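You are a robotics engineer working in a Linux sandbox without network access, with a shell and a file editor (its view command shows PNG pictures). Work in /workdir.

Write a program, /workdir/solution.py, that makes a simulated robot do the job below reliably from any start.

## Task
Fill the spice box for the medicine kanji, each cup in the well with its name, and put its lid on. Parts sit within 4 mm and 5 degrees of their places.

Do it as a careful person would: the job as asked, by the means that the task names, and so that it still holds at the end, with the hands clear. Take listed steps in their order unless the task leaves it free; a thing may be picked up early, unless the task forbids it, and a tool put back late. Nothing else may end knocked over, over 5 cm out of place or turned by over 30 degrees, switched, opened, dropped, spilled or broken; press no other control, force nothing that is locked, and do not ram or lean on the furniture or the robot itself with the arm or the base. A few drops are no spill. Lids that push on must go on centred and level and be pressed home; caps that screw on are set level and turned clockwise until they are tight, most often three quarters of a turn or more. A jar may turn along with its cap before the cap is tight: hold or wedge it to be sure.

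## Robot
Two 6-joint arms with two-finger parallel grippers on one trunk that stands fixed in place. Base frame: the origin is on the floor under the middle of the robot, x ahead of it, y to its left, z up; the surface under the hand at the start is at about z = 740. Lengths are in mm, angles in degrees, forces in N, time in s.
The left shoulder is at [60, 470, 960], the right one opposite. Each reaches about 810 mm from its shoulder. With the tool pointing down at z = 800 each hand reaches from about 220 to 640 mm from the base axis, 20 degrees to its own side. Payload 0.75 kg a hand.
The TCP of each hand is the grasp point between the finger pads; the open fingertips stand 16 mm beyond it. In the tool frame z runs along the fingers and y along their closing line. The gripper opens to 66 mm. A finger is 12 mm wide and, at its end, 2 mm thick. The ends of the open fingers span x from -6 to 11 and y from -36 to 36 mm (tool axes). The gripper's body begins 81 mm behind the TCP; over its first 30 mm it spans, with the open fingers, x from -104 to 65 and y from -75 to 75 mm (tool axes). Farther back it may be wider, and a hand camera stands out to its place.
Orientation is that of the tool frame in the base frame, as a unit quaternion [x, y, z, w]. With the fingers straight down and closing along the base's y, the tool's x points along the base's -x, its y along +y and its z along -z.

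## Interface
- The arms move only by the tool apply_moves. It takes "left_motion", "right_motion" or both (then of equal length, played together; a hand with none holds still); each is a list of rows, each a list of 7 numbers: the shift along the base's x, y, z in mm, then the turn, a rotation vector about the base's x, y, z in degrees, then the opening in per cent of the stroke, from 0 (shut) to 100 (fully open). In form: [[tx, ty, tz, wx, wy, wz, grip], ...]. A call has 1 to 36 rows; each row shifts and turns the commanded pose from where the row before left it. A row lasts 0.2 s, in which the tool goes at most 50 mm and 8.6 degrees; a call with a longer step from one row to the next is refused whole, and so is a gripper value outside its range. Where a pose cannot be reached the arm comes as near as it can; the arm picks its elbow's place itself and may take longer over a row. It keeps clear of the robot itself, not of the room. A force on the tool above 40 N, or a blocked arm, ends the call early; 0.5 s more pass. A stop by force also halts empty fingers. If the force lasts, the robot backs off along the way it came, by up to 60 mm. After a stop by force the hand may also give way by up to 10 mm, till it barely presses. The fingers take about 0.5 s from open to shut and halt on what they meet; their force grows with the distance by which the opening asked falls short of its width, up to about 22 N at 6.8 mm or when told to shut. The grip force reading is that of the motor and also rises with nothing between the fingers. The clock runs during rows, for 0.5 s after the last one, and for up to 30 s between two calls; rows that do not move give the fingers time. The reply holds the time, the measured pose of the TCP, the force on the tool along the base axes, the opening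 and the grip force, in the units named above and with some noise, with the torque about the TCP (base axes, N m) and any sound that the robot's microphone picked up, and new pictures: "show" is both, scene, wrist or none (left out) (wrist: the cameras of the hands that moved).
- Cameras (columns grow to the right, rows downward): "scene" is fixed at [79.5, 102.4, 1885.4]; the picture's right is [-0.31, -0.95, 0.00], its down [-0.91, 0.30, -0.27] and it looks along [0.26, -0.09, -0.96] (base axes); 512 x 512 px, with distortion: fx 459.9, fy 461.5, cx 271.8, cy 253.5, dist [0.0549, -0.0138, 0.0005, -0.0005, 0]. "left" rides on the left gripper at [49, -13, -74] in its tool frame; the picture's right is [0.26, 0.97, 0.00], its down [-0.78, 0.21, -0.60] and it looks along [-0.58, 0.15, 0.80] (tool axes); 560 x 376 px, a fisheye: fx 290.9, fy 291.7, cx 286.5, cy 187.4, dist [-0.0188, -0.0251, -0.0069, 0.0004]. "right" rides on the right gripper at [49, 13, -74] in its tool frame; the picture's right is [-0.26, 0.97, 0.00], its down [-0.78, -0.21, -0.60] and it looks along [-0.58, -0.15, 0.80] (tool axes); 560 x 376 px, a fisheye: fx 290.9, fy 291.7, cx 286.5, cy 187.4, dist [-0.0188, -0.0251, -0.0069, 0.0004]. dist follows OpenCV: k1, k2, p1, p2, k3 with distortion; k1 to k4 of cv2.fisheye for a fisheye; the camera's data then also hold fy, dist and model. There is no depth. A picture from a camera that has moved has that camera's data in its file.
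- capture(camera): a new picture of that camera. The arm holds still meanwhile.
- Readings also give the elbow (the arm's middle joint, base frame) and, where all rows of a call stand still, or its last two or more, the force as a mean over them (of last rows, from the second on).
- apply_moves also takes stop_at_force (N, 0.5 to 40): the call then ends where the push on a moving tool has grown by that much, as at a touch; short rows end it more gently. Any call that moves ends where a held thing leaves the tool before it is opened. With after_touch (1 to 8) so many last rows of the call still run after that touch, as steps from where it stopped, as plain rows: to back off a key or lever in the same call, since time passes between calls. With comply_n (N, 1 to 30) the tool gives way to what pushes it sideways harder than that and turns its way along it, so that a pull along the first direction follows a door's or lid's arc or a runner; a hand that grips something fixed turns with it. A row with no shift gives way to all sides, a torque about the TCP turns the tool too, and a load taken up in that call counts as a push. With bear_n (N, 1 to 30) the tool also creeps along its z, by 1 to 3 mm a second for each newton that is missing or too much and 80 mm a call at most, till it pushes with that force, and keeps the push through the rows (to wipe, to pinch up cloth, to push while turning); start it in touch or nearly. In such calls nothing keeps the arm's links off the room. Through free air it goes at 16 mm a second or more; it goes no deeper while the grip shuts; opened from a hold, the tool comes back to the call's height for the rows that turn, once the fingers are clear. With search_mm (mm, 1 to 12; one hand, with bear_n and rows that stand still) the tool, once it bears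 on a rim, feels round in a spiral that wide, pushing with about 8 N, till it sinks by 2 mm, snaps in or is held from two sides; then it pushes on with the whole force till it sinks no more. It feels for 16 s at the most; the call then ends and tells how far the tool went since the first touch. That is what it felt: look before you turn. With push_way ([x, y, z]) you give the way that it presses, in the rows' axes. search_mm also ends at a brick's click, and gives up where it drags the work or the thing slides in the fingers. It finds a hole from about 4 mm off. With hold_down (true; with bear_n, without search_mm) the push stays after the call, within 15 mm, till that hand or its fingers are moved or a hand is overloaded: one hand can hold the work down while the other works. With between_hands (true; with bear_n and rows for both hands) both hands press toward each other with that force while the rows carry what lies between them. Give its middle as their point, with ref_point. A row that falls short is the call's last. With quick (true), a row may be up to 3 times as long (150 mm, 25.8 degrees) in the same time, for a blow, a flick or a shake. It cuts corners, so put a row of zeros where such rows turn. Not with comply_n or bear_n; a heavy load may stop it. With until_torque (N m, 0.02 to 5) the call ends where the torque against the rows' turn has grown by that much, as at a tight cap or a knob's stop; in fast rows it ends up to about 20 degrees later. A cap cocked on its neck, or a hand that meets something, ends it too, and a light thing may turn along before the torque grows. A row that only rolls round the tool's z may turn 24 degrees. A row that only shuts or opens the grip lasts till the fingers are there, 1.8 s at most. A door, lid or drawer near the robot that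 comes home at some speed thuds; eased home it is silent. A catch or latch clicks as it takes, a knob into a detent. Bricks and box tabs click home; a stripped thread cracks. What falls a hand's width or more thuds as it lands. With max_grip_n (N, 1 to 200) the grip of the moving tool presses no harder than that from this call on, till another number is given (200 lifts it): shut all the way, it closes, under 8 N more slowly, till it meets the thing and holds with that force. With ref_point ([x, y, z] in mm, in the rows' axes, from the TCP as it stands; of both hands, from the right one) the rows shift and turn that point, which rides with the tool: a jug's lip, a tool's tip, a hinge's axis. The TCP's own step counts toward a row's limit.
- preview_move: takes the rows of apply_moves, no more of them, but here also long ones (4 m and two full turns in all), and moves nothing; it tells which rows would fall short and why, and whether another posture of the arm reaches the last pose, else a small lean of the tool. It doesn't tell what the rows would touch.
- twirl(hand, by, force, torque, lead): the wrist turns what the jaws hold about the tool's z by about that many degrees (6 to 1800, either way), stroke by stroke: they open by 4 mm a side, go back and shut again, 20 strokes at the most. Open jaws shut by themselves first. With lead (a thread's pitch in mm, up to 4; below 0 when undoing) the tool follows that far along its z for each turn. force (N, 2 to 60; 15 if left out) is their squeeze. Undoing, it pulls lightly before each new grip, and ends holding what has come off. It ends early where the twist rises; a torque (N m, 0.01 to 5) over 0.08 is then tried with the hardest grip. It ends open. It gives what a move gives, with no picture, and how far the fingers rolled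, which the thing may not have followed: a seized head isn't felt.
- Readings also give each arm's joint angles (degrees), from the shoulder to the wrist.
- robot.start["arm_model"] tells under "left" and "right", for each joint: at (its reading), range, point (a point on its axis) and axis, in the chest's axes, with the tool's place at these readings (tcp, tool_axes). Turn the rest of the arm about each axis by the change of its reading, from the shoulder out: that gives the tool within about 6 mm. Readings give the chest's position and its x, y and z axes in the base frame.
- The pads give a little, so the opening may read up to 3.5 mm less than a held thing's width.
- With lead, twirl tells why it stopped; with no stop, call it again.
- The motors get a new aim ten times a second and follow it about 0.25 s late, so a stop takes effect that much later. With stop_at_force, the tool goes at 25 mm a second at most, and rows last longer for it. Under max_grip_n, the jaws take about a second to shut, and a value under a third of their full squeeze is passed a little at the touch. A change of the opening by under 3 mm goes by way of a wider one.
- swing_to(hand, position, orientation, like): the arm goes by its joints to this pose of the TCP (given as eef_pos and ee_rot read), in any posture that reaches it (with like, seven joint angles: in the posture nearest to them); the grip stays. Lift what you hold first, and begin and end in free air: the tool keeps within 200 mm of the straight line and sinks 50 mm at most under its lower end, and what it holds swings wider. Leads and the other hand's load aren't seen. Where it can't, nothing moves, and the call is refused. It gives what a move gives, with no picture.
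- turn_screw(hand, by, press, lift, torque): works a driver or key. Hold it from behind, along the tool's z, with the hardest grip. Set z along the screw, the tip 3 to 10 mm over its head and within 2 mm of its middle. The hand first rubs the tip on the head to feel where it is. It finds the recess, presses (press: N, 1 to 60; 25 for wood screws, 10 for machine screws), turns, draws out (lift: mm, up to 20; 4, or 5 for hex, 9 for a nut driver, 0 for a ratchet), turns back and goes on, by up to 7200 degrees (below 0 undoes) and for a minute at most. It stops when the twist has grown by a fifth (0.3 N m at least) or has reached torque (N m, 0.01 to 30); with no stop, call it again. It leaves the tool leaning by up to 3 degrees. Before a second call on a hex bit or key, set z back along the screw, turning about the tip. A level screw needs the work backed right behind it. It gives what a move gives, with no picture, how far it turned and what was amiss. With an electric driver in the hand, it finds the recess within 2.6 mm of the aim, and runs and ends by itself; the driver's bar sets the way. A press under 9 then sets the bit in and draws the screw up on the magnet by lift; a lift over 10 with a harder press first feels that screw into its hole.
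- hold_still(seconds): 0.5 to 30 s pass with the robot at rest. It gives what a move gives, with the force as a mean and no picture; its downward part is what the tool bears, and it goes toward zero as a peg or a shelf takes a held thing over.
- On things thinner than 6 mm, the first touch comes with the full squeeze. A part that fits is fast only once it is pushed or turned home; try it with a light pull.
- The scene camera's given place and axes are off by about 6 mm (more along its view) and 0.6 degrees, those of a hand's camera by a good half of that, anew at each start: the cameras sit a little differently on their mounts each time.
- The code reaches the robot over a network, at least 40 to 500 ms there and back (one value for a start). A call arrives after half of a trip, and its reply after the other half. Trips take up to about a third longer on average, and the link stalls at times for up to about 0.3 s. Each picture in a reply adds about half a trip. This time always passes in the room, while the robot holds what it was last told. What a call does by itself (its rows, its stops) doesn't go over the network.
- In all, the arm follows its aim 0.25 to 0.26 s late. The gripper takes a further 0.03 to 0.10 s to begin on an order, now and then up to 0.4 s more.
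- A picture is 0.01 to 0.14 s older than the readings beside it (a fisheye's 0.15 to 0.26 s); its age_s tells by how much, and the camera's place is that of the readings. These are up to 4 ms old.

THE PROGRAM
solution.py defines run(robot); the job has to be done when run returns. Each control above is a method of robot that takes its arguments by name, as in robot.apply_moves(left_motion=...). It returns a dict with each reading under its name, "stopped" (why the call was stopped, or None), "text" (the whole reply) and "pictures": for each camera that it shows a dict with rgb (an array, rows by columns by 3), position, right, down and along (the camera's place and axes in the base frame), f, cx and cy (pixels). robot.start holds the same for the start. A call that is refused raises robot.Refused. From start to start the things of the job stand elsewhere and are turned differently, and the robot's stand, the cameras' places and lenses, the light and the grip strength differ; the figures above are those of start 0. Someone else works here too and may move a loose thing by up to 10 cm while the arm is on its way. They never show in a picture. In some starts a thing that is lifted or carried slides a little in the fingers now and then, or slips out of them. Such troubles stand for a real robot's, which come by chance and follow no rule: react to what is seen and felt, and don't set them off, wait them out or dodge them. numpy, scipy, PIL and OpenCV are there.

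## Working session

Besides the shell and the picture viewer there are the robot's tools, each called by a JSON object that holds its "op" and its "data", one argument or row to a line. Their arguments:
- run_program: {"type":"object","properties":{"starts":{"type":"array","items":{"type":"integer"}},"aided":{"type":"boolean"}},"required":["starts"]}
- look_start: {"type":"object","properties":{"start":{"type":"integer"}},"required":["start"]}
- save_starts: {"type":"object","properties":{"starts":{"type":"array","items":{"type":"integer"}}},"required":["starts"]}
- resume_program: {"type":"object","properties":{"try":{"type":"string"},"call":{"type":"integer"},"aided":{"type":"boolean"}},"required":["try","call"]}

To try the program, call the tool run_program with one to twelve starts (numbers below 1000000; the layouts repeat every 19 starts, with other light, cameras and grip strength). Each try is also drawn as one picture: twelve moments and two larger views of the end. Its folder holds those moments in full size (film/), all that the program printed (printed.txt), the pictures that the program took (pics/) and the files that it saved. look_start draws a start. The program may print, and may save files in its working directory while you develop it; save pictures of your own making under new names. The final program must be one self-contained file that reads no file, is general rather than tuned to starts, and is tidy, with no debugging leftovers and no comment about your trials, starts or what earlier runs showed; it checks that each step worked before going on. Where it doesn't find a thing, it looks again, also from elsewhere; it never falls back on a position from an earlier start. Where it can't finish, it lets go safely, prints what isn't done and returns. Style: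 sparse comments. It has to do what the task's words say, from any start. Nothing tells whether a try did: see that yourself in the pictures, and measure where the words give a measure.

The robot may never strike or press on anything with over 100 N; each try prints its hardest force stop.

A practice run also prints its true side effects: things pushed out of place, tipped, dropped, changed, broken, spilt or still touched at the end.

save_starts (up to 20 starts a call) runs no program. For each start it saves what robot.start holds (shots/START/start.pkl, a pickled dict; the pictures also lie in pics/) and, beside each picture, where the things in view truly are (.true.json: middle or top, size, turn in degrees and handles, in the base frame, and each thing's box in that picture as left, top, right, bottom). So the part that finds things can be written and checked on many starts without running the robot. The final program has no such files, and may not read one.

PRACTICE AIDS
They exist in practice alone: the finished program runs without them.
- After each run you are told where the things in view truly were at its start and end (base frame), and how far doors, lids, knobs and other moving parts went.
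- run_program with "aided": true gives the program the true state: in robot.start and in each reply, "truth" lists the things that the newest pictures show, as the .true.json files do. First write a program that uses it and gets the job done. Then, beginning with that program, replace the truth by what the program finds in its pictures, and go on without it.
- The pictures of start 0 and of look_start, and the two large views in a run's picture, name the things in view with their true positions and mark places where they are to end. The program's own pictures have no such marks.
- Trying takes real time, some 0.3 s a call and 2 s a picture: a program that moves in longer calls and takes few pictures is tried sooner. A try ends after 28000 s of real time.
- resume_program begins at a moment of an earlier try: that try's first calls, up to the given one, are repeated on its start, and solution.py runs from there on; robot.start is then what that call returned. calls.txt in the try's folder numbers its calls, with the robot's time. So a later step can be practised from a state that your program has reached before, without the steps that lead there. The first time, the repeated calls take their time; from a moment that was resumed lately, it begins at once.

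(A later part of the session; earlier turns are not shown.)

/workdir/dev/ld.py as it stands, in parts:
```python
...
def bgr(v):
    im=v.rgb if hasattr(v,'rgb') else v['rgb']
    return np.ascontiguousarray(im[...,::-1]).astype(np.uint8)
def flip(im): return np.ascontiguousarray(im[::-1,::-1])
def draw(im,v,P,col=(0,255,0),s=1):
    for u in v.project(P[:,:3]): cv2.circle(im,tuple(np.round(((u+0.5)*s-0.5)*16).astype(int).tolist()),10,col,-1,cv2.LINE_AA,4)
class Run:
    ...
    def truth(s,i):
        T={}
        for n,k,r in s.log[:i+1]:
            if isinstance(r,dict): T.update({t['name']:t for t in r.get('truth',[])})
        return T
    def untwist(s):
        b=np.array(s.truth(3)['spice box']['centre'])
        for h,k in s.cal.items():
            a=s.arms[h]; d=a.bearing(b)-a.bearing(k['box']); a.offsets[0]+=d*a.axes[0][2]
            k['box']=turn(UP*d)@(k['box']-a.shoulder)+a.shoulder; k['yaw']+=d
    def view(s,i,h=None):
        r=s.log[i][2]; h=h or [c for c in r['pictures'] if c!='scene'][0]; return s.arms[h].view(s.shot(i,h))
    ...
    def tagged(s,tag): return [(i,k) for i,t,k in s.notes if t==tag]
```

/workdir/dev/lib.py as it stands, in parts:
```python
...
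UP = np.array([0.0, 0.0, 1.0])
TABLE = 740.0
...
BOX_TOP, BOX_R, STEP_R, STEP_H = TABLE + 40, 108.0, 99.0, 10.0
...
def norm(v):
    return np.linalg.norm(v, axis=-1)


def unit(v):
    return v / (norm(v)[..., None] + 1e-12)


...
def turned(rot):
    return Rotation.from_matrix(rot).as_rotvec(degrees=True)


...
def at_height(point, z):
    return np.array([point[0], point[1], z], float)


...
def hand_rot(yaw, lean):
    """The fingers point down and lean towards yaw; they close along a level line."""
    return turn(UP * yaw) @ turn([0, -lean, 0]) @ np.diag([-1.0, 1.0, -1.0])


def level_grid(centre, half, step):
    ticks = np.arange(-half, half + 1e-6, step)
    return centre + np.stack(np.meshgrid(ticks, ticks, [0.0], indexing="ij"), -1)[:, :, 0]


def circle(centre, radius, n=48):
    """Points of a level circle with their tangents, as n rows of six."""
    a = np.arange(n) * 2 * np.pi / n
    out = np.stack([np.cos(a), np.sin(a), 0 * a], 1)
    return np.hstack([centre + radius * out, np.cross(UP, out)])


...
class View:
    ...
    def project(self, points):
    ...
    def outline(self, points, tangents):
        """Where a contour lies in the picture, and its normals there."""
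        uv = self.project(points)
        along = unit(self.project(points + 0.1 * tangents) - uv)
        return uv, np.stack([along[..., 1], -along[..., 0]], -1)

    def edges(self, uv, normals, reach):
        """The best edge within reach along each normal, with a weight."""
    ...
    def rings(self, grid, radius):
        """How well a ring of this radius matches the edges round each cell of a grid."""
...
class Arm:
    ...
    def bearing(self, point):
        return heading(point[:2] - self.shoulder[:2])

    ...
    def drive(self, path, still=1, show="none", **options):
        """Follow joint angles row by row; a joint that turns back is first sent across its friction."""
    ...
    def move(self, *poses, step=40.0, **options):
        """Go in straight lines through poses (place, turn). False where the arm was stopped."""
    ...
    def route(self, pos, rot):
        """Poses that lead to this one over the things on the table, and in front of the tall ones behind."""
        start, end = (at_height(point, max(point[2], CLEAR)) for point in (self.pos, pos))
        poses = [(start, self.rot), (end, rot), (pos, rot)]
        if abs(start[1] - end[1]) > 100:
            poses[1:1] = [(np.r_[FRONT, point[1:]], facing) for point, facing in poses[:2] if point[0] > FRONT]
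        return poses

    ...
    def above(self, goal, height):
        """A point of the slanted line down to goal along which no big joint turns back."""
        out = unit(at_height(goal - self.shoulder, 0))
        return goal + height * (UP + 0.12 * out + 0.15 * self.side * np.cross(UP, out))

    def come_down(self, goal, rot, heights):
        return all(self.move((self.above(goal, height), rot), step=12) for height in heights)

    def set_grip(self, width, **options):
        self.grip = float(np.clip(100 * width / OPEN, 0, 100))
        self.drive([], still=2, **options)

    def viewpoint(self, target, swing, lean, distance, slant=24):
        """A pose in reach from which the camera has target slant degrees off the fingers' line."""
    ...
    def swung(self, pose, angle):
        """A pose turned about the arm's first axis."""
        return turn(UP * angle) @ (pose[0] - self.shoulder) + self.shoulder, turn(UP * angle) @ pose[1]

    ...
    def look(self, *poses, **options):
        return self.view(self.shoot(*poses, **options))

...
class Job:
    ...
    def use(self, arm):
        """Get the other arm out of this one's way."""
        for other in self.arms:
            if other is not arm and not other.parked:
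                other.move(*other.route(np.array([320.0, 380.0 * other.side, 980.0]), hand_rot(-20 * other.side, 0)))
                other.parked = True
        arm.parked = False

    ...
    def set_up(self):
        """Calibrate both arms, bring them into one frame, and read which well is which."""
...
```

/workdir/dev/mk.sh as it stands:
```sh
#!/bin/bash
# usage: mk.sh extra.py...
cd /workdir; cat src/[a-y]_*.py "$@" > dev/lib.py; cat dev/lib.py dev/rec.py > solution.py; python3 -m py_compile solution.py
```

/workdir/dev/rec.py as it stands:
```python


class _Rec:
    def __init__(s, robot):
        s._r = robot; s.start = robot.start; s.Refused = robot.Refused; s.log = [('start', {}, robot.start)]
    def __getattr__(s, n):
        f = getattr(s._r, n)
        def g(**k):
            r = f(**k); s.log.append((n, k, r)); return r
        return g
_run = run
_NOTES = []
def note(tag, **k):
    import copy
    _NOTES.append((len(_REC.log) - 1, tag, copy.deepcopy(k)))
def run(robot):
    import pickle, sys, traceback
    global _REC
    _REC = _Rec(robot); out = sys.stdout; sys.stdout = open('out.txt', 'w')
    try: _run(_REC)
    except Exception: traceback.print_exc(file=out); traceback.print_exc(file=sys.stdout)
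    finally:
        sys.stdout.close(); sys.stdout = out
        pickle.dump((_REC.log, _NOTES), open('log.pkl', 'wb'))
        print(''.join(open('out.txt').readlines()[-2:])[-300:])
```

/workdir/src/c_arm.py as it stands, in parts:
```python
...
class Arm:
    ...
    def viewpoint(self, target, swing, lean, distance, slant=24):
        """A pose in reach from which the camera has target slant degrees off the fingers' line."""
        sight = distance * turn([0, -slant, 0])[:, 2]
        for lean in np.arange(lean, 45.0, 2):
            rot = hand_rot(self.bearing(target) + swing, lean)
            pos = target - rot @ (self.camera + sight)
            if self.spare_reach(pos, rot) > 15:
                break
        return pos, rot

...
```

View /workdir/v/a.png

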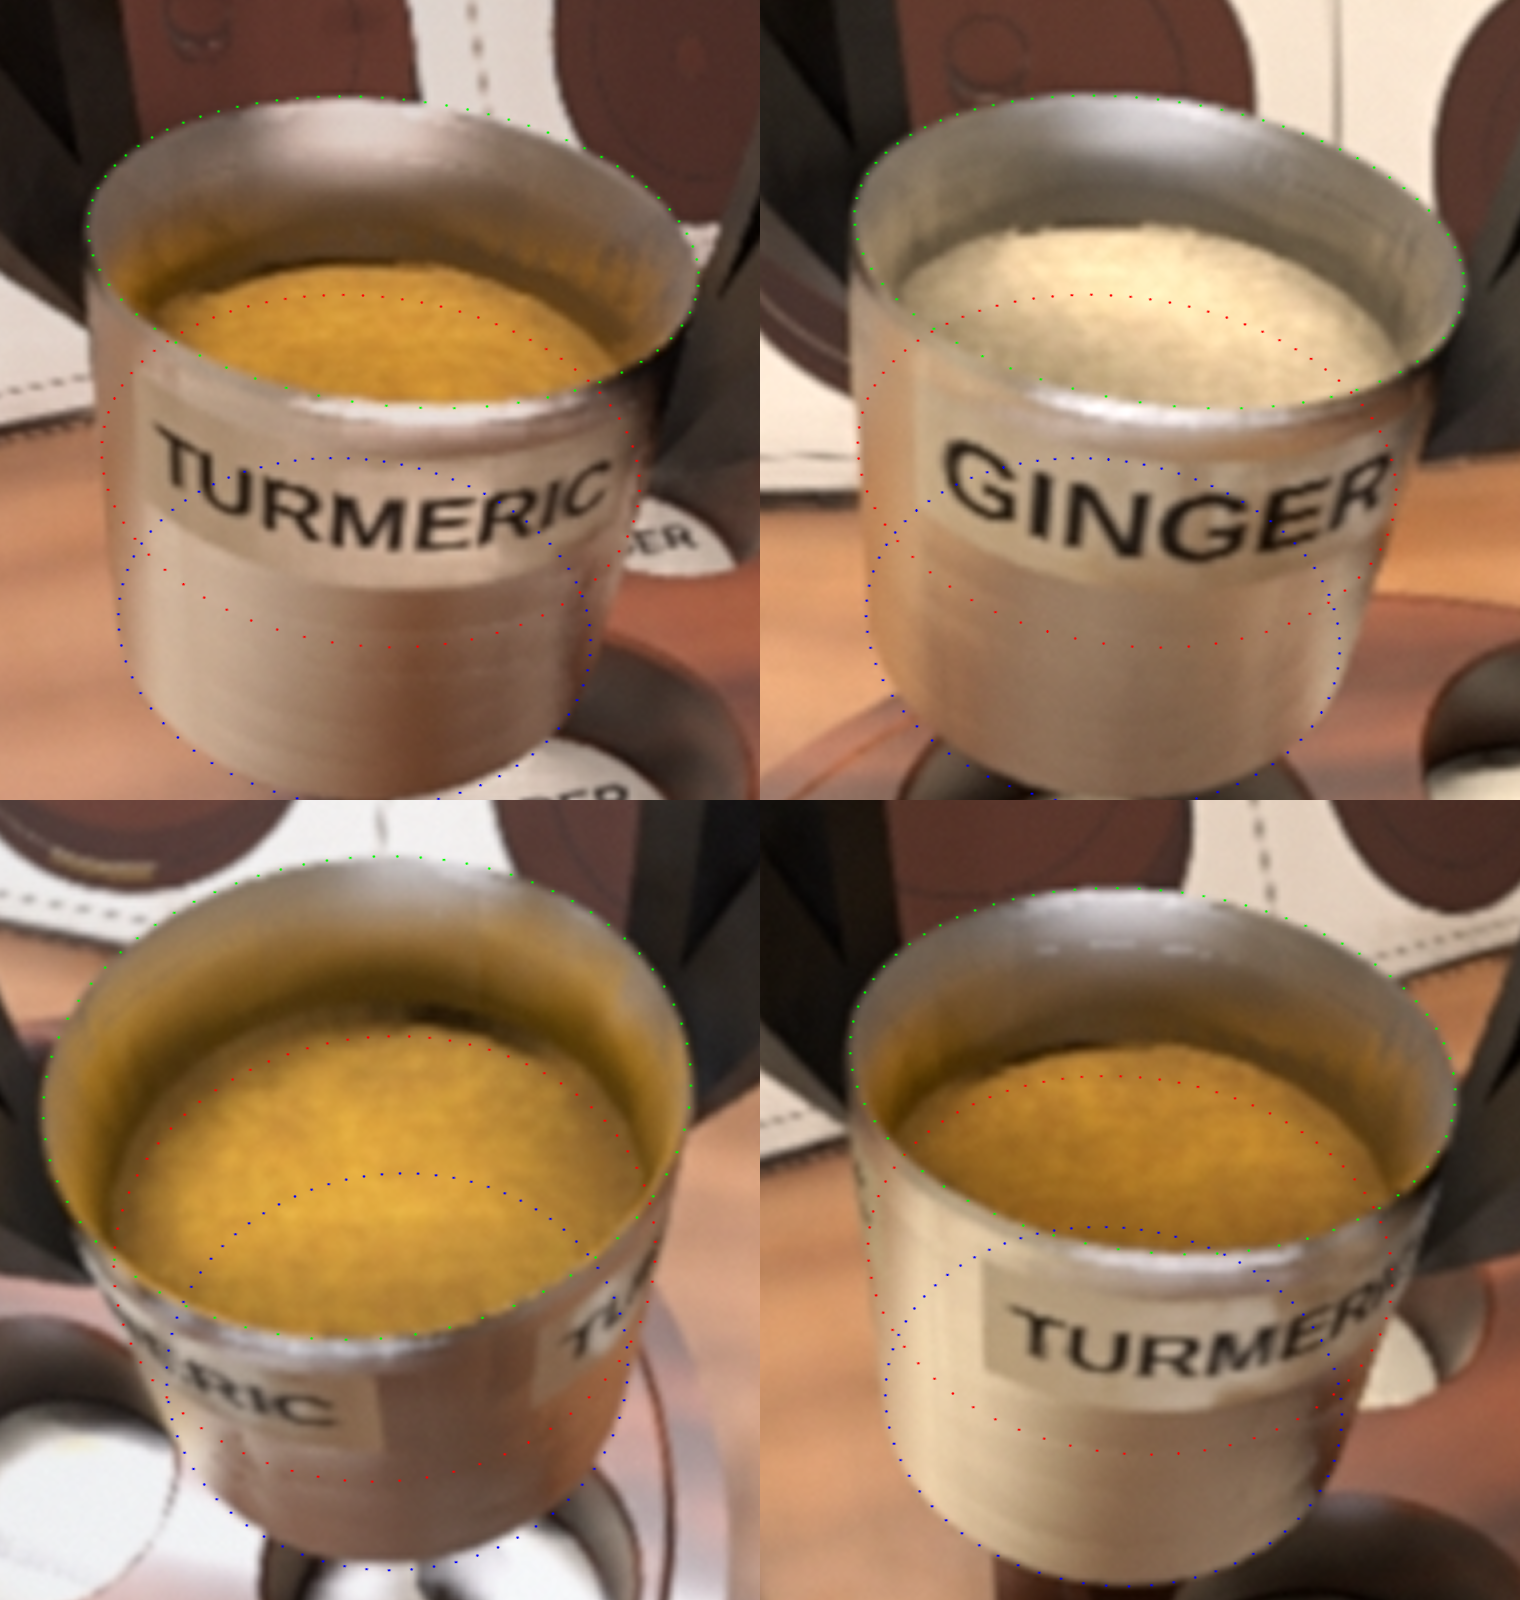

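```bash
cd /workdir; cat > dev/u5.py <<'E'
from ld import *
ims=[]
for s in (1,7,9):
    R=Run(f'runs/008_start{s}'); R.untwist()
    for tag in ('lid','lidclose'):
        for i,k in R.tagged(tag)[:1]:
            v=R.view(i,'right'); im=bgr(v); S=1.5
            T=R.truth(i)['spice box lid']; c=np.array(T['centre']); c[2]=TABLE
            im=cv2.resize(im,None,fx=S,fy=S,interpolation=cv2.INTER_CUBIC)
            draw(im,v,circle(c,108,72),(0,255,0),S); draw(im,v,circle(c+71*UP,13,24),(0,255,0),S)
            print(s,tag,len(R.tagged(tag)),v.pos-c)
            ims.append(flip(im))
cv2.imwrite('v/a.png',np.vstack([np.hstack(ims[i:i+2]) for i in (0,2,4)]))
E
python3 dev/u5.py
```

```text
1 lid 1 [-62.15 -33.44 361.09]
1 lidclose 1 [-53.55 -12.36 211.8 ]
7 lid 1 [-190.76  115.91  370.98]
7 lidclose 1 [-52.46  24.72 213.38]
9 lid 1 [-110.78   23.94  373.45]
9 lidclose 1 [-56.59   7.05 213.91]
```

View /workdir/v/a.png

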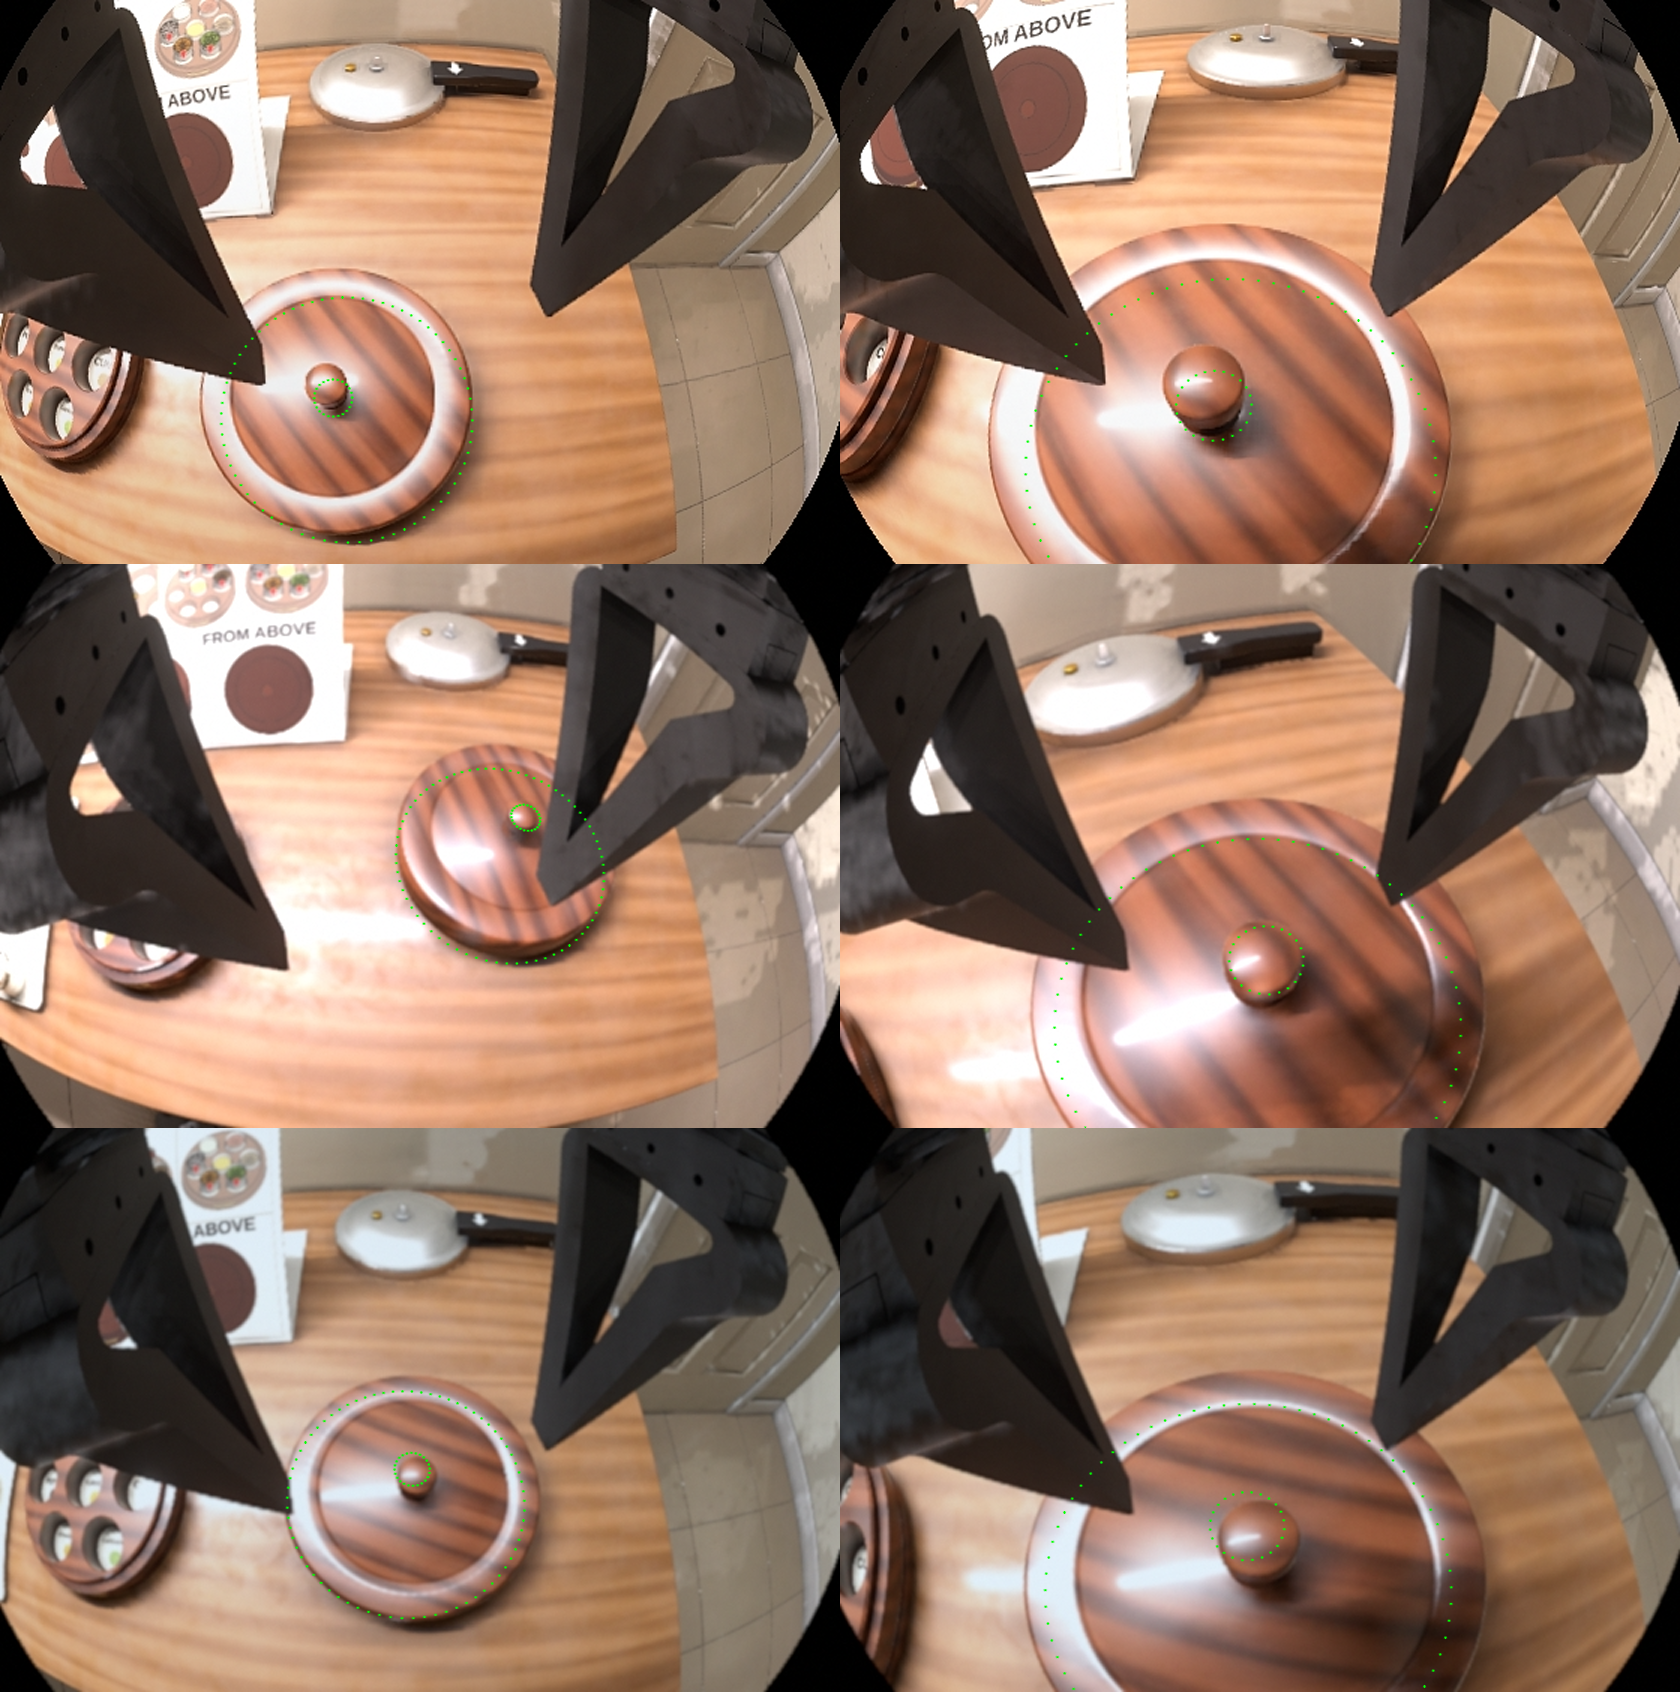

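```bash
cd /workdir; cat > dev/u6.py <<'E'
from ld import *
def ball(eye,c,r,n=32):
    d=eye-c; D=norm(d); w=d/D; a=unit(np.cross(w,[0.3,0.2,1.0]) if abs(w[2])<0.9 else np.cross(w,[1,0,0])); b=np.cross(w,a)
    ring=circle(np.zeros(3),r*np.sqrt(1-(r/D)**2),n); M=np.array([a,b,w])
    return np.hstack([ring[:,:3]@M+c+w*r*r/D, ring[:,3:]@M])
def model(eye,p):
    rk,hk,rd,hd,ro,ho=p
    o=circle(ho*UP,ro,96); far=o[:,:2]@eye[:2]<ro*ro*0.2
    return [ball(eye,hk*UP,rk),circle(hd*UP,rd,96),o[far]]
data=[]
for s in (1,3,7,8,9,10):
    R=Run(f'runs/008_start{s}'); R.untwist()
    vs=[R.view(i,'right') for tag in ('lid','lidclose') for i,k in R.tagged(tag)[:1]]
    c=np.array(R.truth(R.tagged('lid')[0][0])['spice box lid']['centre']); c[2]=TABLE
    g=level_grid(c+28*UP,140,1.5); sc=vs[0].rings(g,106)*(norm(g-c-28*UP)<25); c2=at_height(g[np.unravel_index(sc.argmax(),sc.shape)],TABLE)
    print(s,c2-c,sc.max()); data.append([vs,c2])
p=np.array([15,57,80,42,106.5,28.])
X=np.concatenate([p]+[np.r_[d[1]] for d in data])
for reach in (8,6,4,3,2,2):
    obs=[]
    for j,(vs,_) in enumerate(data):
        c=X[6+3*j:9+3*j]
        for v in vs:
            m=np.vstack(model(v.pos-c,X[:6])); uv,nr=v.outline(m[:,:3]+c,m[:,3:]); f,w=v.edges(uv,nr,reach); obs.append((j,v,c.copy(),nr,f,w))
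    def res(x):
        out=[]
        for j,v,c0,nr,f,w in obs:
            c=x[6+3*j:9+3*j]
            parts=model(v.pos-c0,x[:6]); parts[2]=circle(x[5]*UP,x[4],96)[circle(X[5]*UP,X[4],96)[:,:2]@(v.pos-c0)[:2]<X[4]**2*0.2]
            m=np.vstack(parts); out.append(((v.project(m[:,:3]+c)-f)*nr).sum(1)*np.sqrt(w))
        return np.concatenate(out+[(x[8::3]-TABLE)*3])
    X=least_squares(res,X,loss='cauchy',f_scale=max(0.5,reach/4),max_nfev=6).x; print(reach,X[:6],X[8::3])
ims=[]
for j in (0,2,4):
    vs,_=data[j]; c=X[6+3*j:9+3*j]
    for v in vs:
        im=cv2.resize(bgr(v),None,fx=1.5,fy=1.5,interpolation=cv2.INTER_CUBIC); draw(im,v,np.vstack(model(v.pos-c,X[:6]))[:,:3]+c,(0,255,0),1.5); draw(im,v,circle(c,108,72),(255,0,0),1.5); ims.append(flip(im)[200:,100:740])
cv2.imwrite('v/a.png',np.vstack([np.hstack(ims[i:i+2]) for i in (0,2,4)]))
E
python3 dev/u6.py
```

```text
1 [8.5 7.  0. ] 0.74994004
3 [-2.   2.5  0. ] 0.6483185
7 [-12.5  -0.5   0. ] 0.45849413
8 [ 2.5 -6.5  0. ] 0.4797831
9 [-2. -8.  0.] 0.6465603
10 [ 8.5 -2.   0. ] 0.64533883
8 [ 14.53  56.42  79.67  39.17 109.95  23.43] [739.64 737.47 739.71 743.24 741.62 741.09]
6 [ 14.54  56.11  79.51  37.83 110.53  24.13] [741.27 738.65 739.15 742.85 742.26 741.5 ]
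4 [ 14.89 118.15  79.43  99.54 109.38  88.68] [679.96 677.27 676.27 680.75 681.01 680.01]
3 [ 14.95  23.02  79.81   3.81 109.43  -5.78] [774.96 772.01 770.46 775.28 775.92 775.07]
2 [ 15.09  35.53  80.25  15.41 109.34   7.47] [762.46 759.17 757.65 762.02 762.75 762.41]
2 [ 15.05  48.66  80.34  27.52 109.58  19.99] [750.21 746.93 744.93 749.25 749.84 749.63]
```

View /workdir/v/a.png

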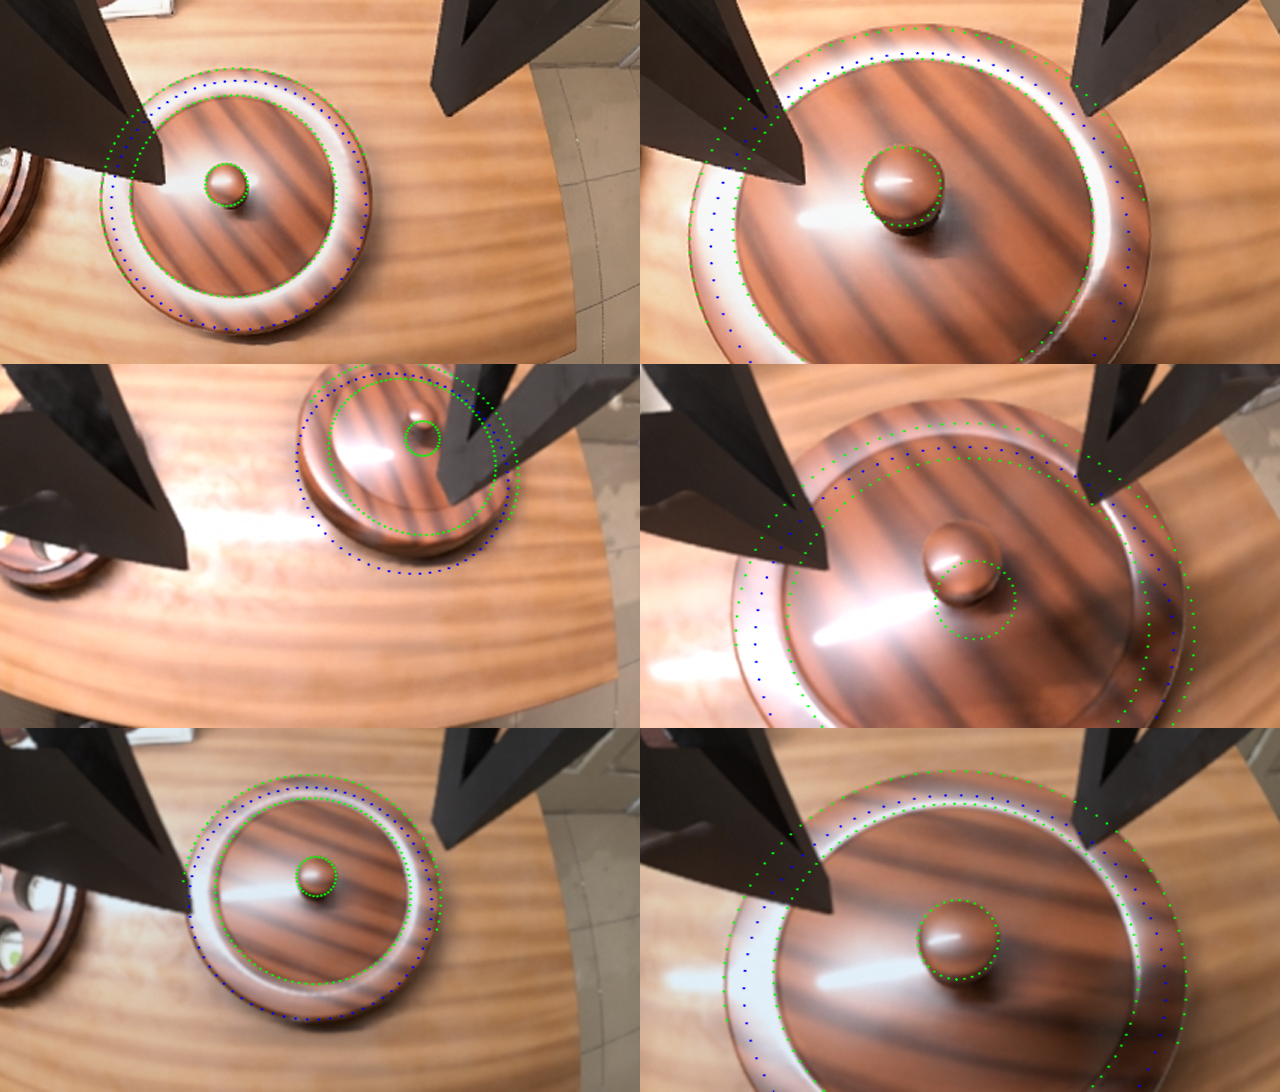

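```bash
cd /workdir; cat > dev/x4.py <<'E'


def run(robot):
    np.set_printoptions(precision=1, suppress=True, linewidth=200)
    T = {t['name']: np.array(t['centre']) for t in robot.start['truth']}
    job = Job(robot); job.set_up(); L, R = job.arms
    box = at_height(T['spice box'], BOX_TOP); lid = at_height(T['spice box lid'], TABLE)
    for a in job.arms:
        a.offsets[0] += (a.bearing(box) - a.bearing(job.box)) * a.axes[0, 2]
        note('calibrated', arm=a.name, offsets=a.offsets, mount_shift=a.mount_shift, mount_rot=a.mount_rot, box=box, yaw=0)
    def tr(a):
        return {t['name'][6:]: (t['centre'], t['tilt']) for t in a.reply.get('truth', []) if t['name'].startswith('spice')}
    L.look(*L.route(*L.viewpoint(box, 0, 45, 300))); note('boxside', arm='left')
    job.use(R)
    for pos in ([260, 0, 785], [240, 0, 785], [250, -100, 785], [220, -100, 785], [200, -200, 785], [270, 80, 785]):
        pos = np.array(pos, float); rot = hand_rot(R.bearing(pos), 12)
        r = robot.preview_move(right_motion=[[*map(float, np.r_[pos - R.pos, turned(rot @ R.rot.T)]), 100.0]])
        print(pos, {k: v for k, v in r.items() if k != 'pictures'})
    R.look(*R.route(*R.viewpoint(lid + 40 * UP, 0, 0, 260))); note('lid', arm='right')
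    R.look(*R.route(*R.viewpoint(lid + 40 * UP, 0, 20, 200))); note('lid', arm='right')
    rot = hand_rot(R.bearing(lid), 5); knob = lid + 57 * UP; P = np.array([2.5, 0, 4.0])
    goal = knob - rot @ P
    R.look(*R.route(R.above(goal, 60), rot)); note('lid', arm='right')
    R.come_down(goal, rot, (30, 12, 0)); print('grasp', R.pos - goal)
    R.set_grip(0); print(R.width, R.pos - goal, R.reply['right_finger_force'], R.reply['right_contact_force'])
    R.look(); note('held', arm='right'); print(tr(R))
    held = (lid - R.pos) @ R.rot
    R.look((goal + 85 * UP, rot), step=15); note('held', arm='right'); print('lifted', R.pos - goal - 85 * UP, R.reply['right_contact_force'], R.pos + R.rot @ held, tr(R))
    rot = hand_rot(R.bearing(box), 5)
    at = lambda h: box + h * UP - rot @ held
    R.look(R.swung((at(45), rot), -22), step=25); note('aside', arm='right'); print('aside', R.pos + R.rot @ held, tr(R))
    R.move((R.above(at(0), 60), rot), step=25); R.come_down(at(0), rot, (50, 40))
    L.parked = False
    L.look(*L.route(*L.viewpoint(box + 20 * UP, 0, 50, 330))); note('side', arm='left'); print('h40', R.pos + R.rot @ held, tr(L))
    R.come_down(at(0), rot, (25, 12, 5))
    L.look(); note('side', arm='left'); print('h5', R.pos + R.rot @ held, tr(L))
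    L.look(L.viewpoint(box, 0, 35, 330)); note('side', arm='left')
    R.come_down(at(0), rot, (1,))
    R.move((at(-8), rot), step=3); L.look(); note('side', arm='left'); print('h-8', R.pos + R.rot @ held, R.reply['right_contact_force'], tr(L))
    R.move((at(-14), rot), step=3); L.look(); note('side', arm='left'); print('h-14', R.pos + R.rot @ held, R.reply['right_contact_force'], tr(L))
    R.drive([], still=10, bear_n=15, push_way=[0, 0, -1]); print(R.reply['text'][-400:]); L.look(); note('side', arm='left'); print('pressed', R.pos + R.rot @ held, R.reply['right_contact_force'], tr(L))
    R.set_grip(66); R.move((R.pos + 60 * UP, rot)); R.look(*R.route(*R.viewpoint(box + 30 * UP, 0, 20, 220))); note('done', arm='right'); print(tr(R))
    L.look(); note('side', arm='left')
    for n, k, r in robot.log[1:]:
        for line in r['text'].split('\n'):
            if 'sound' in line.lower() or 'click' in line or 'thud' in line: print(line)
    print('done\n')
E
dev/mk.sh dev/x4.py
```

```text
(no output)
```

{"op": "run_program", "data": {
  "starts": [7,9,10],
  "aided": true
}}

```text
start 7: the program ran to its end; ended at 37 s after 14 calls; force stops 0; side effects: none; picture: runs/010_start7/film.png
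truly, at the start (base frame, mm): spice box middle [471.0, -152.0, 760.0], turned -92.0 degrees; turmeric cup middle [518.0, 366.0, 763.0], turned 178.0 degrees; cumin cup middle [356.0, 217.0, 767.0], turned 117.0 degrees; cress cup middle [327.0, 359.0, 763.0], turned -144.0 degrees; ginger cup middle [337.0, 51.0, 767.0], turned -164.0 degrees; pepper cup middle [505.0, 185.0, 767.0], turned -17.0 degrees; fenugreek cup middle [485.0, 38.0, 767.0], turned 116.0 degrees; cardamom cup middle [432.0, 211.0, 767.0], turned -75.0 degrees; spice box lid middle [517.0, -507.0, 775.0], turned 20.0 degrees; mustard cup middle [352.0, 121.0, 767.0], turned -89.0 degrees; chilli cup middle [437.0, 126.0, 767.0], turned -96.0 degrees; cream tray middle [437.0, 126.0, 745.0], turned -86.0 degrees
truly, at the end (base frame, mm): spice box middle [471.0, -152.0, 760.0], turned -92.0 degrees; turmeric cup middle [518.0, 366.0, 763.0], turned 178.0 degrees; cumin cup middle [356.0, 217.0, 767.0], turned 117.0 degrees; cress cup middle [327.0, 359.0, 763.0], turned -144.0 degrees; ginger cup middle [337.0, 51.0, 767.0], turned -164.0 degrees; pepper cup middle [505.0, 185.0, 767.0], turned -17.0 degrees; fenugreek cup middle [485.0, 38.0, 767.0], turned 116.0 degrees; cardamom cup middle [432.0, 211.0, 767.0], turned -75.0 degrees; spice box lid middle [517.0, -507.0, 775.0], turned 20.0 degrees; mustard cup middle [352.0, 121.0, 767.0], turned -89.0 degrees; chilli cup middle [437.0, 126.0, 767.0], turned -96.0 degrees; cream tray middle [437.0, 126.0, 745.0], turned -86.0 degrees; leaflet middle [739.0, -128.0, 873.0], turned -88.0 degrees
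Traceback (most recent call last):
  File "solution.py", line 886, in run
    try: _run(_REC)
         ~~~~^^^^^^
  File "solution.py", line 832, in run
    L.look(*L.route(*L.viewpoint(box, 0, 45, 300))); note('boxside', arm='left')
                     ~~~~~~~~~~~^^^^^^^^^^^^^^^^^
  File "solution.py", line 427, in viewpoint
    return pos, rot
           ^^^
UnboundLocalError: cannot access local variable 'pos' where it is not associated with a value
           ^^^
UnboundLocalError: cannot access local variable 'pos' where it is not associated with a value

start 9: the program ran to its end; ended at 34 s after 14 calls; force stops 0; side effects: none; picture: runs/010_start9/film.png
truly, at the start (base frame, mm): spice box middle [424.0, -101.0, 760.0], turned -87.0 degrees; turmeric cup middle [403.0, 122.0, 767.0], turned -102.0 degrees; cumin cup middle [406.0, 443.0, 763.0], turned -102.0 degrees; cress cup middle [482.0, 200.0, 767.0], turned -79.0 degrees; ginger cup middle [300.0, 286.0, 767.0], turned -41.0 degrees; pepper cup middle [449.0, 280.0, 767.0], turned 61.0 degrees; fenugreek cup middle [599.0, 182.0, 763.0], turned -49.0 degrees; cardamom cup middle [505.0, 384.0, 763.0], turned 96.0 degrees; spice box lid middle [430.0, -420.0, 775.0], turned -110.0 degrees; mustard cup middle [312.0, 200.0, 767.0], turned -93.0 degrees; chilli cup middle [397.0, 200.0, 767.0], turned -100.0 degrees; cream tray middle [397.0, 200.0, 745.0], turned -90.0 degrees
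truly, at the end (base frame, mm): spice box middle [424.0, -101.0, 760.0], turned -87.0 degrees; turmeric cup middle [403.0, 122.0, 767.0], turned -102.0 degrees; cumin cup middle [406.0, 443.0, 763.0], turned -102.0 degrees; cress cup middle [482.0, 200.0, 767.0], turned -79.0 degrees; ginger cup middle [300.0, 286.0, 767.0], turned -41.0 degrees; pepper cup middle [449.0, 280.0, 767.0], turned 61.0 degrees; fenugreek cup middle [599.0, 182.0, 763.0], turned -49.0 degrees; cardamom cup middle [505.0, 384.0, 763.0], turned 96.0 degrees; spice box lid middle [430.0, -420.0, 775.0], turned -110.0 degrees; mustard cup middle [312.0, 200.0, 767.0], turned -93.0 degrees; chilli cup middle [397.0, 200.0, 767.0], turned -100.0 degrees; cream tray middle [397.0, 200.0, 745.0], turned -90.0 degrees; leaflet middle [690.0, -86.0, 873.0], turned -88.0 degrees
Traceback (most recent call last):
  File "solution.py", line 886, in run
    try: _run(_REC)
         ~~~~^^^^^^
  File "solution.py", line 832, in run
    L.look(*L.route(*L.viewpoint(box, 0, 45, 300))); note('boxside', arm='left')
                     ~~~~~~~~~~~^^^^^^^^^^^^^^^^^
  File "solution.py", line 427, in viewpoint
    return pos, rot
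           ^^^
UnboundLocalError: cannot access local variable 'pos' where it is not associated with a value
           ^^^
UnboundLocalError: cannot access local variable 'pos' where it is not associated with a value

start 10: the program ran to its end; ended at 34 s after 14 calls; force stops 0; side effects: none; picture: runs/010_start10/film.png
truly, at the start (base frame, mm): spice box middle [478.0, -60.0, 760.0], turned -108.0 degrees; turmeric cup middle [636.0, 254.0, 763.0], turned 147.0 degrees; cumin cup middle [627.0, 338.0, 763.0], turned 133.0 degrees; cress cup middle [499.0, 324.0, 767.0], turned 135.0 degrees; ginger cup middle [399.0, 322.0, 767.0], turned 158.0 degrees; pepper cup middle [316.0, 464.0, 763.0], turned -5.0 degrees; fenugreek cup middle [480.0, 156.0, 767.0], turned 16.0 degrees; cardamom cup middle [466.0, 493.0, 763.0], turned -149.0 degrees; spice box lid middle [511.0, -382.0, 775.0], turned -172.0 degrees; mustard cup middle [347.0, 237.0, 767.0], turned -94.0 degrees; chilli cup middle [432.0, 235.0, 767.0], turned -101.0 degrees; cream tray middle [432.0, 235.0, 745.0], turned -91.0 degrees
truly, at the end (base frame, mm): spice box middle [478.0, -60.0, 760.0], turned -108.0 degrees; turmeric cup middle [636.0, 254.0, 763.0], turned 147.0 degrees; cumin cup middle [627.0, 338.0, 763.0], turned 133.0 degrees; cress cup middle [499.0, 324.0, 767.0], turned 135.0 degrees; ginger cup middle [399.0, 322.0, 767.0], turned 158.0 degrees; pepper cup middle [316.0, 464.0, 763.0], turned -5.0 degrees; fenugreek cup middle [480.0, 156.0, 767.0], turned 16.0 degrees; cardamom cup middle [466.0, 493.0, 763.0], turned -149.0 degrees; spice box lid middle [511.0, -382.0, 775.0], turned -172.0 degrees; mustard cup middle [347.0, 237.0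, 767.0], turned -94.0 degrees; chilli cup middle [432.0, 235.0, 767.0], turned -101.0 degrees; cream tray middle [432.0, 235.0, 745.0], turned -91.0 degrees; leaflet middle [737.0, -35.0, 873.0], turned -90.0 degrees
Traceback (most recent call last):
  File "solution.py", line 886, in run
    try: _run(_REC)
         ~~~~^^^^^^
  File "solution.py", line 832, in run
    L.look(*L.route(*L.viewpoint(box, 0, 45, 300))); note('boxside', arm='left')
                     ~~~~~~~~~~~^^^^^^^^^^^^^^^^^
  File "solution.py", line 427, in viewpoint
    return pos, rot
           ^^^
UnboundLocalError: cannot access local variable 'pos' where it is not associated with a value
           ^^^
UnboundLocalError: cannot access local variable 'pos' where it is not associated with a value
```

```bash
cd /workdir; sed -i 's/for lean in np.arange(lean, 45.0, 2):/for lean in np.arange(lean, max(lean, 44) + 1, 2):/' src/c_arm.py; dev/mk.sh dev/x4.py; rm -rf runs/010_*
```

```text
(no output)
```

{"op": "run_program", "data": {
  "starts": [7,9],
  "aided": true
}}

```text
start 7: the program ran to its end; ended at 99 s after 52 calls; force stops 0; side effects: none; picture: runs/011_start7/film.png
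truly, at the start (base frame, mm): spice box middle [471.0, -152.0, 760.0], turned -92.0 degrees; turmeric cup middle [518.0, 366.0, 763.0], turned 178.0 degrees; cumin cup middle [356.0, 217.0, 767.0], turned 117.0 degrees; cress cup middle [327.0, 359.0, 763.0], turned -144.0 degrees; ginger cup middle [337.0, 51.0, 767.0], turned -164.0 degrees; pepper cup middle [505.0, 185.0, 767.0], turned -17.0 degrees; fenugreek cup middle [485.0, 38.0, 767.0], turned 116.0 degrees; cardamom cup middle [432.0, 211.0, 767.0], turned -75.0 degrees; spice box lid middle [517.0, -507.0, 775.0], turned 20.0 degrees; mustard cup middle [352.0, 121.0, 767.0], turned -89.0 degrees; chilli cup middle [437.0, 126.0, 767.0], turned -96.0 degrees; cream tray middle [437.0, 126.0, 745.0], turned -86.0 degrees
truly, at the end (base frame, mm): spice box middle [471.0, -152.0, 760.0], turned -92.0 degrees; turmeric cup middle [518.0, 366.0, 763.0], turned 178.0 degrees; cumin cup middle [356.0, 217.0, 767.0], turned 117.0 degrees; cress cup middle [327.0, 359.0, 763.0], turned -144.0 degrees; ginger cup middle [337.0, 51.0, 767.0], turned -164.0 degrees; pepper cup middle [505.0, 185.0, 767.0], turned -17.0 degrees; fenugreek cup middle [485.0, 38.0, 767.0], turned 116.0 degrees; cardamom cup middle [432.0, 211.0, 767.0], turned -75.0 degrees; spice box lid middle [472.0, -151.0, 806.0], turned 62.0 degrees; mustard cup middle [352.0, 121.0, 767.0], turned -89.0 degrees; chilli cup middle [437.0, 126.0, 767.0], turned -96.0 degrees; cream tray middle [437.0, 126.0, 745.0], turned -86.0 degrees; leaflet middle [739.0, -128.0, 873.0], turned -88.0 degrees; paste cup middle [747.0, 165.0, 776.0], turned -90.0 degrees
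done

start 9: the program ran to its end; ended at 89 s after 52 calls; force stops 0; side effects: none; picture: runs/011_start9/film.png
truly, at the start (base frame, mm): spice box middle [424.0, -101.0, 760.0], turned -87.0 degrees; turmeric cup middle [403.0, 122.0, 767.0], turned -102.0 degrees; cumin cup middle [406.0, 443.0, 763.0], turned -102.0 degrees; cress cup middle [482.0, 200.0, 767.0], turned -79.0 degrees; ginger cup middle [300.0, 286.0, 767.0], turned -41.0 degrees; pepper cup middle [449.0, 280.0, 767.0], turned 61.0 degrees; fenugreek cup middle [599.0, 182.0, 763.0], turned -49.0 degrees; cardamom cup middle [505.0, 384.0, 763.0], turned 96.0 degrees; spice box lid middle [430.0, -420.0, 775.0], turned -110.0 degrees; mustard cup middle [312.0, 200.0, 767.0], turned -93.0 degrees; chilli cup middle [397.0, 200.0, 767.0], turned -100.0 degrees; cream tray middle [397.0, 200.0, 745.0], turned -90.0 degrees
truly, at the end (base frame, mm): spice box middle [424.0, -101.0, 760.0], turned -87.0 degrees; turmeric cup middle [403.0, 122.0, 767.0], turned -102.0 degrees; cumin cup middle [406.0, 443.0, 763.0], turned -102.0 degrees; cress cup middle [482.0, 200.0, 767.0], turned -79.0 degrees; ginger cup middle [300.0, 286.0, 767.0], turned -41.0 degrees; pepper cup middle [449.0, 280.0, 767.0], turned 61.0 degrees; fenugreek cup middle [599.0, 182.0, 763.0], turned -49.0 degrees; cardamom cup middle [505.0, 384.0, 763.0], turned 96.0 degrees; spice box lid middle [423.0, -102.0, 806.0], turned -72.0 degrees; mustard cup middle [312.0, 200.0, 767.0], turned -93.0 degrees; chilli cup middle [397.0, 200.0, 767.0], turned -100.0 degrees; cream tray middle [397.0, 200.0, 745.0], turned -90.0 degrees; leaflet middle [690.0, -86.0, 873.0], turned -88.0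 degrees; paste cup middle [697.0, 215.0, 776.0], turned -90.0 degrees
done
```

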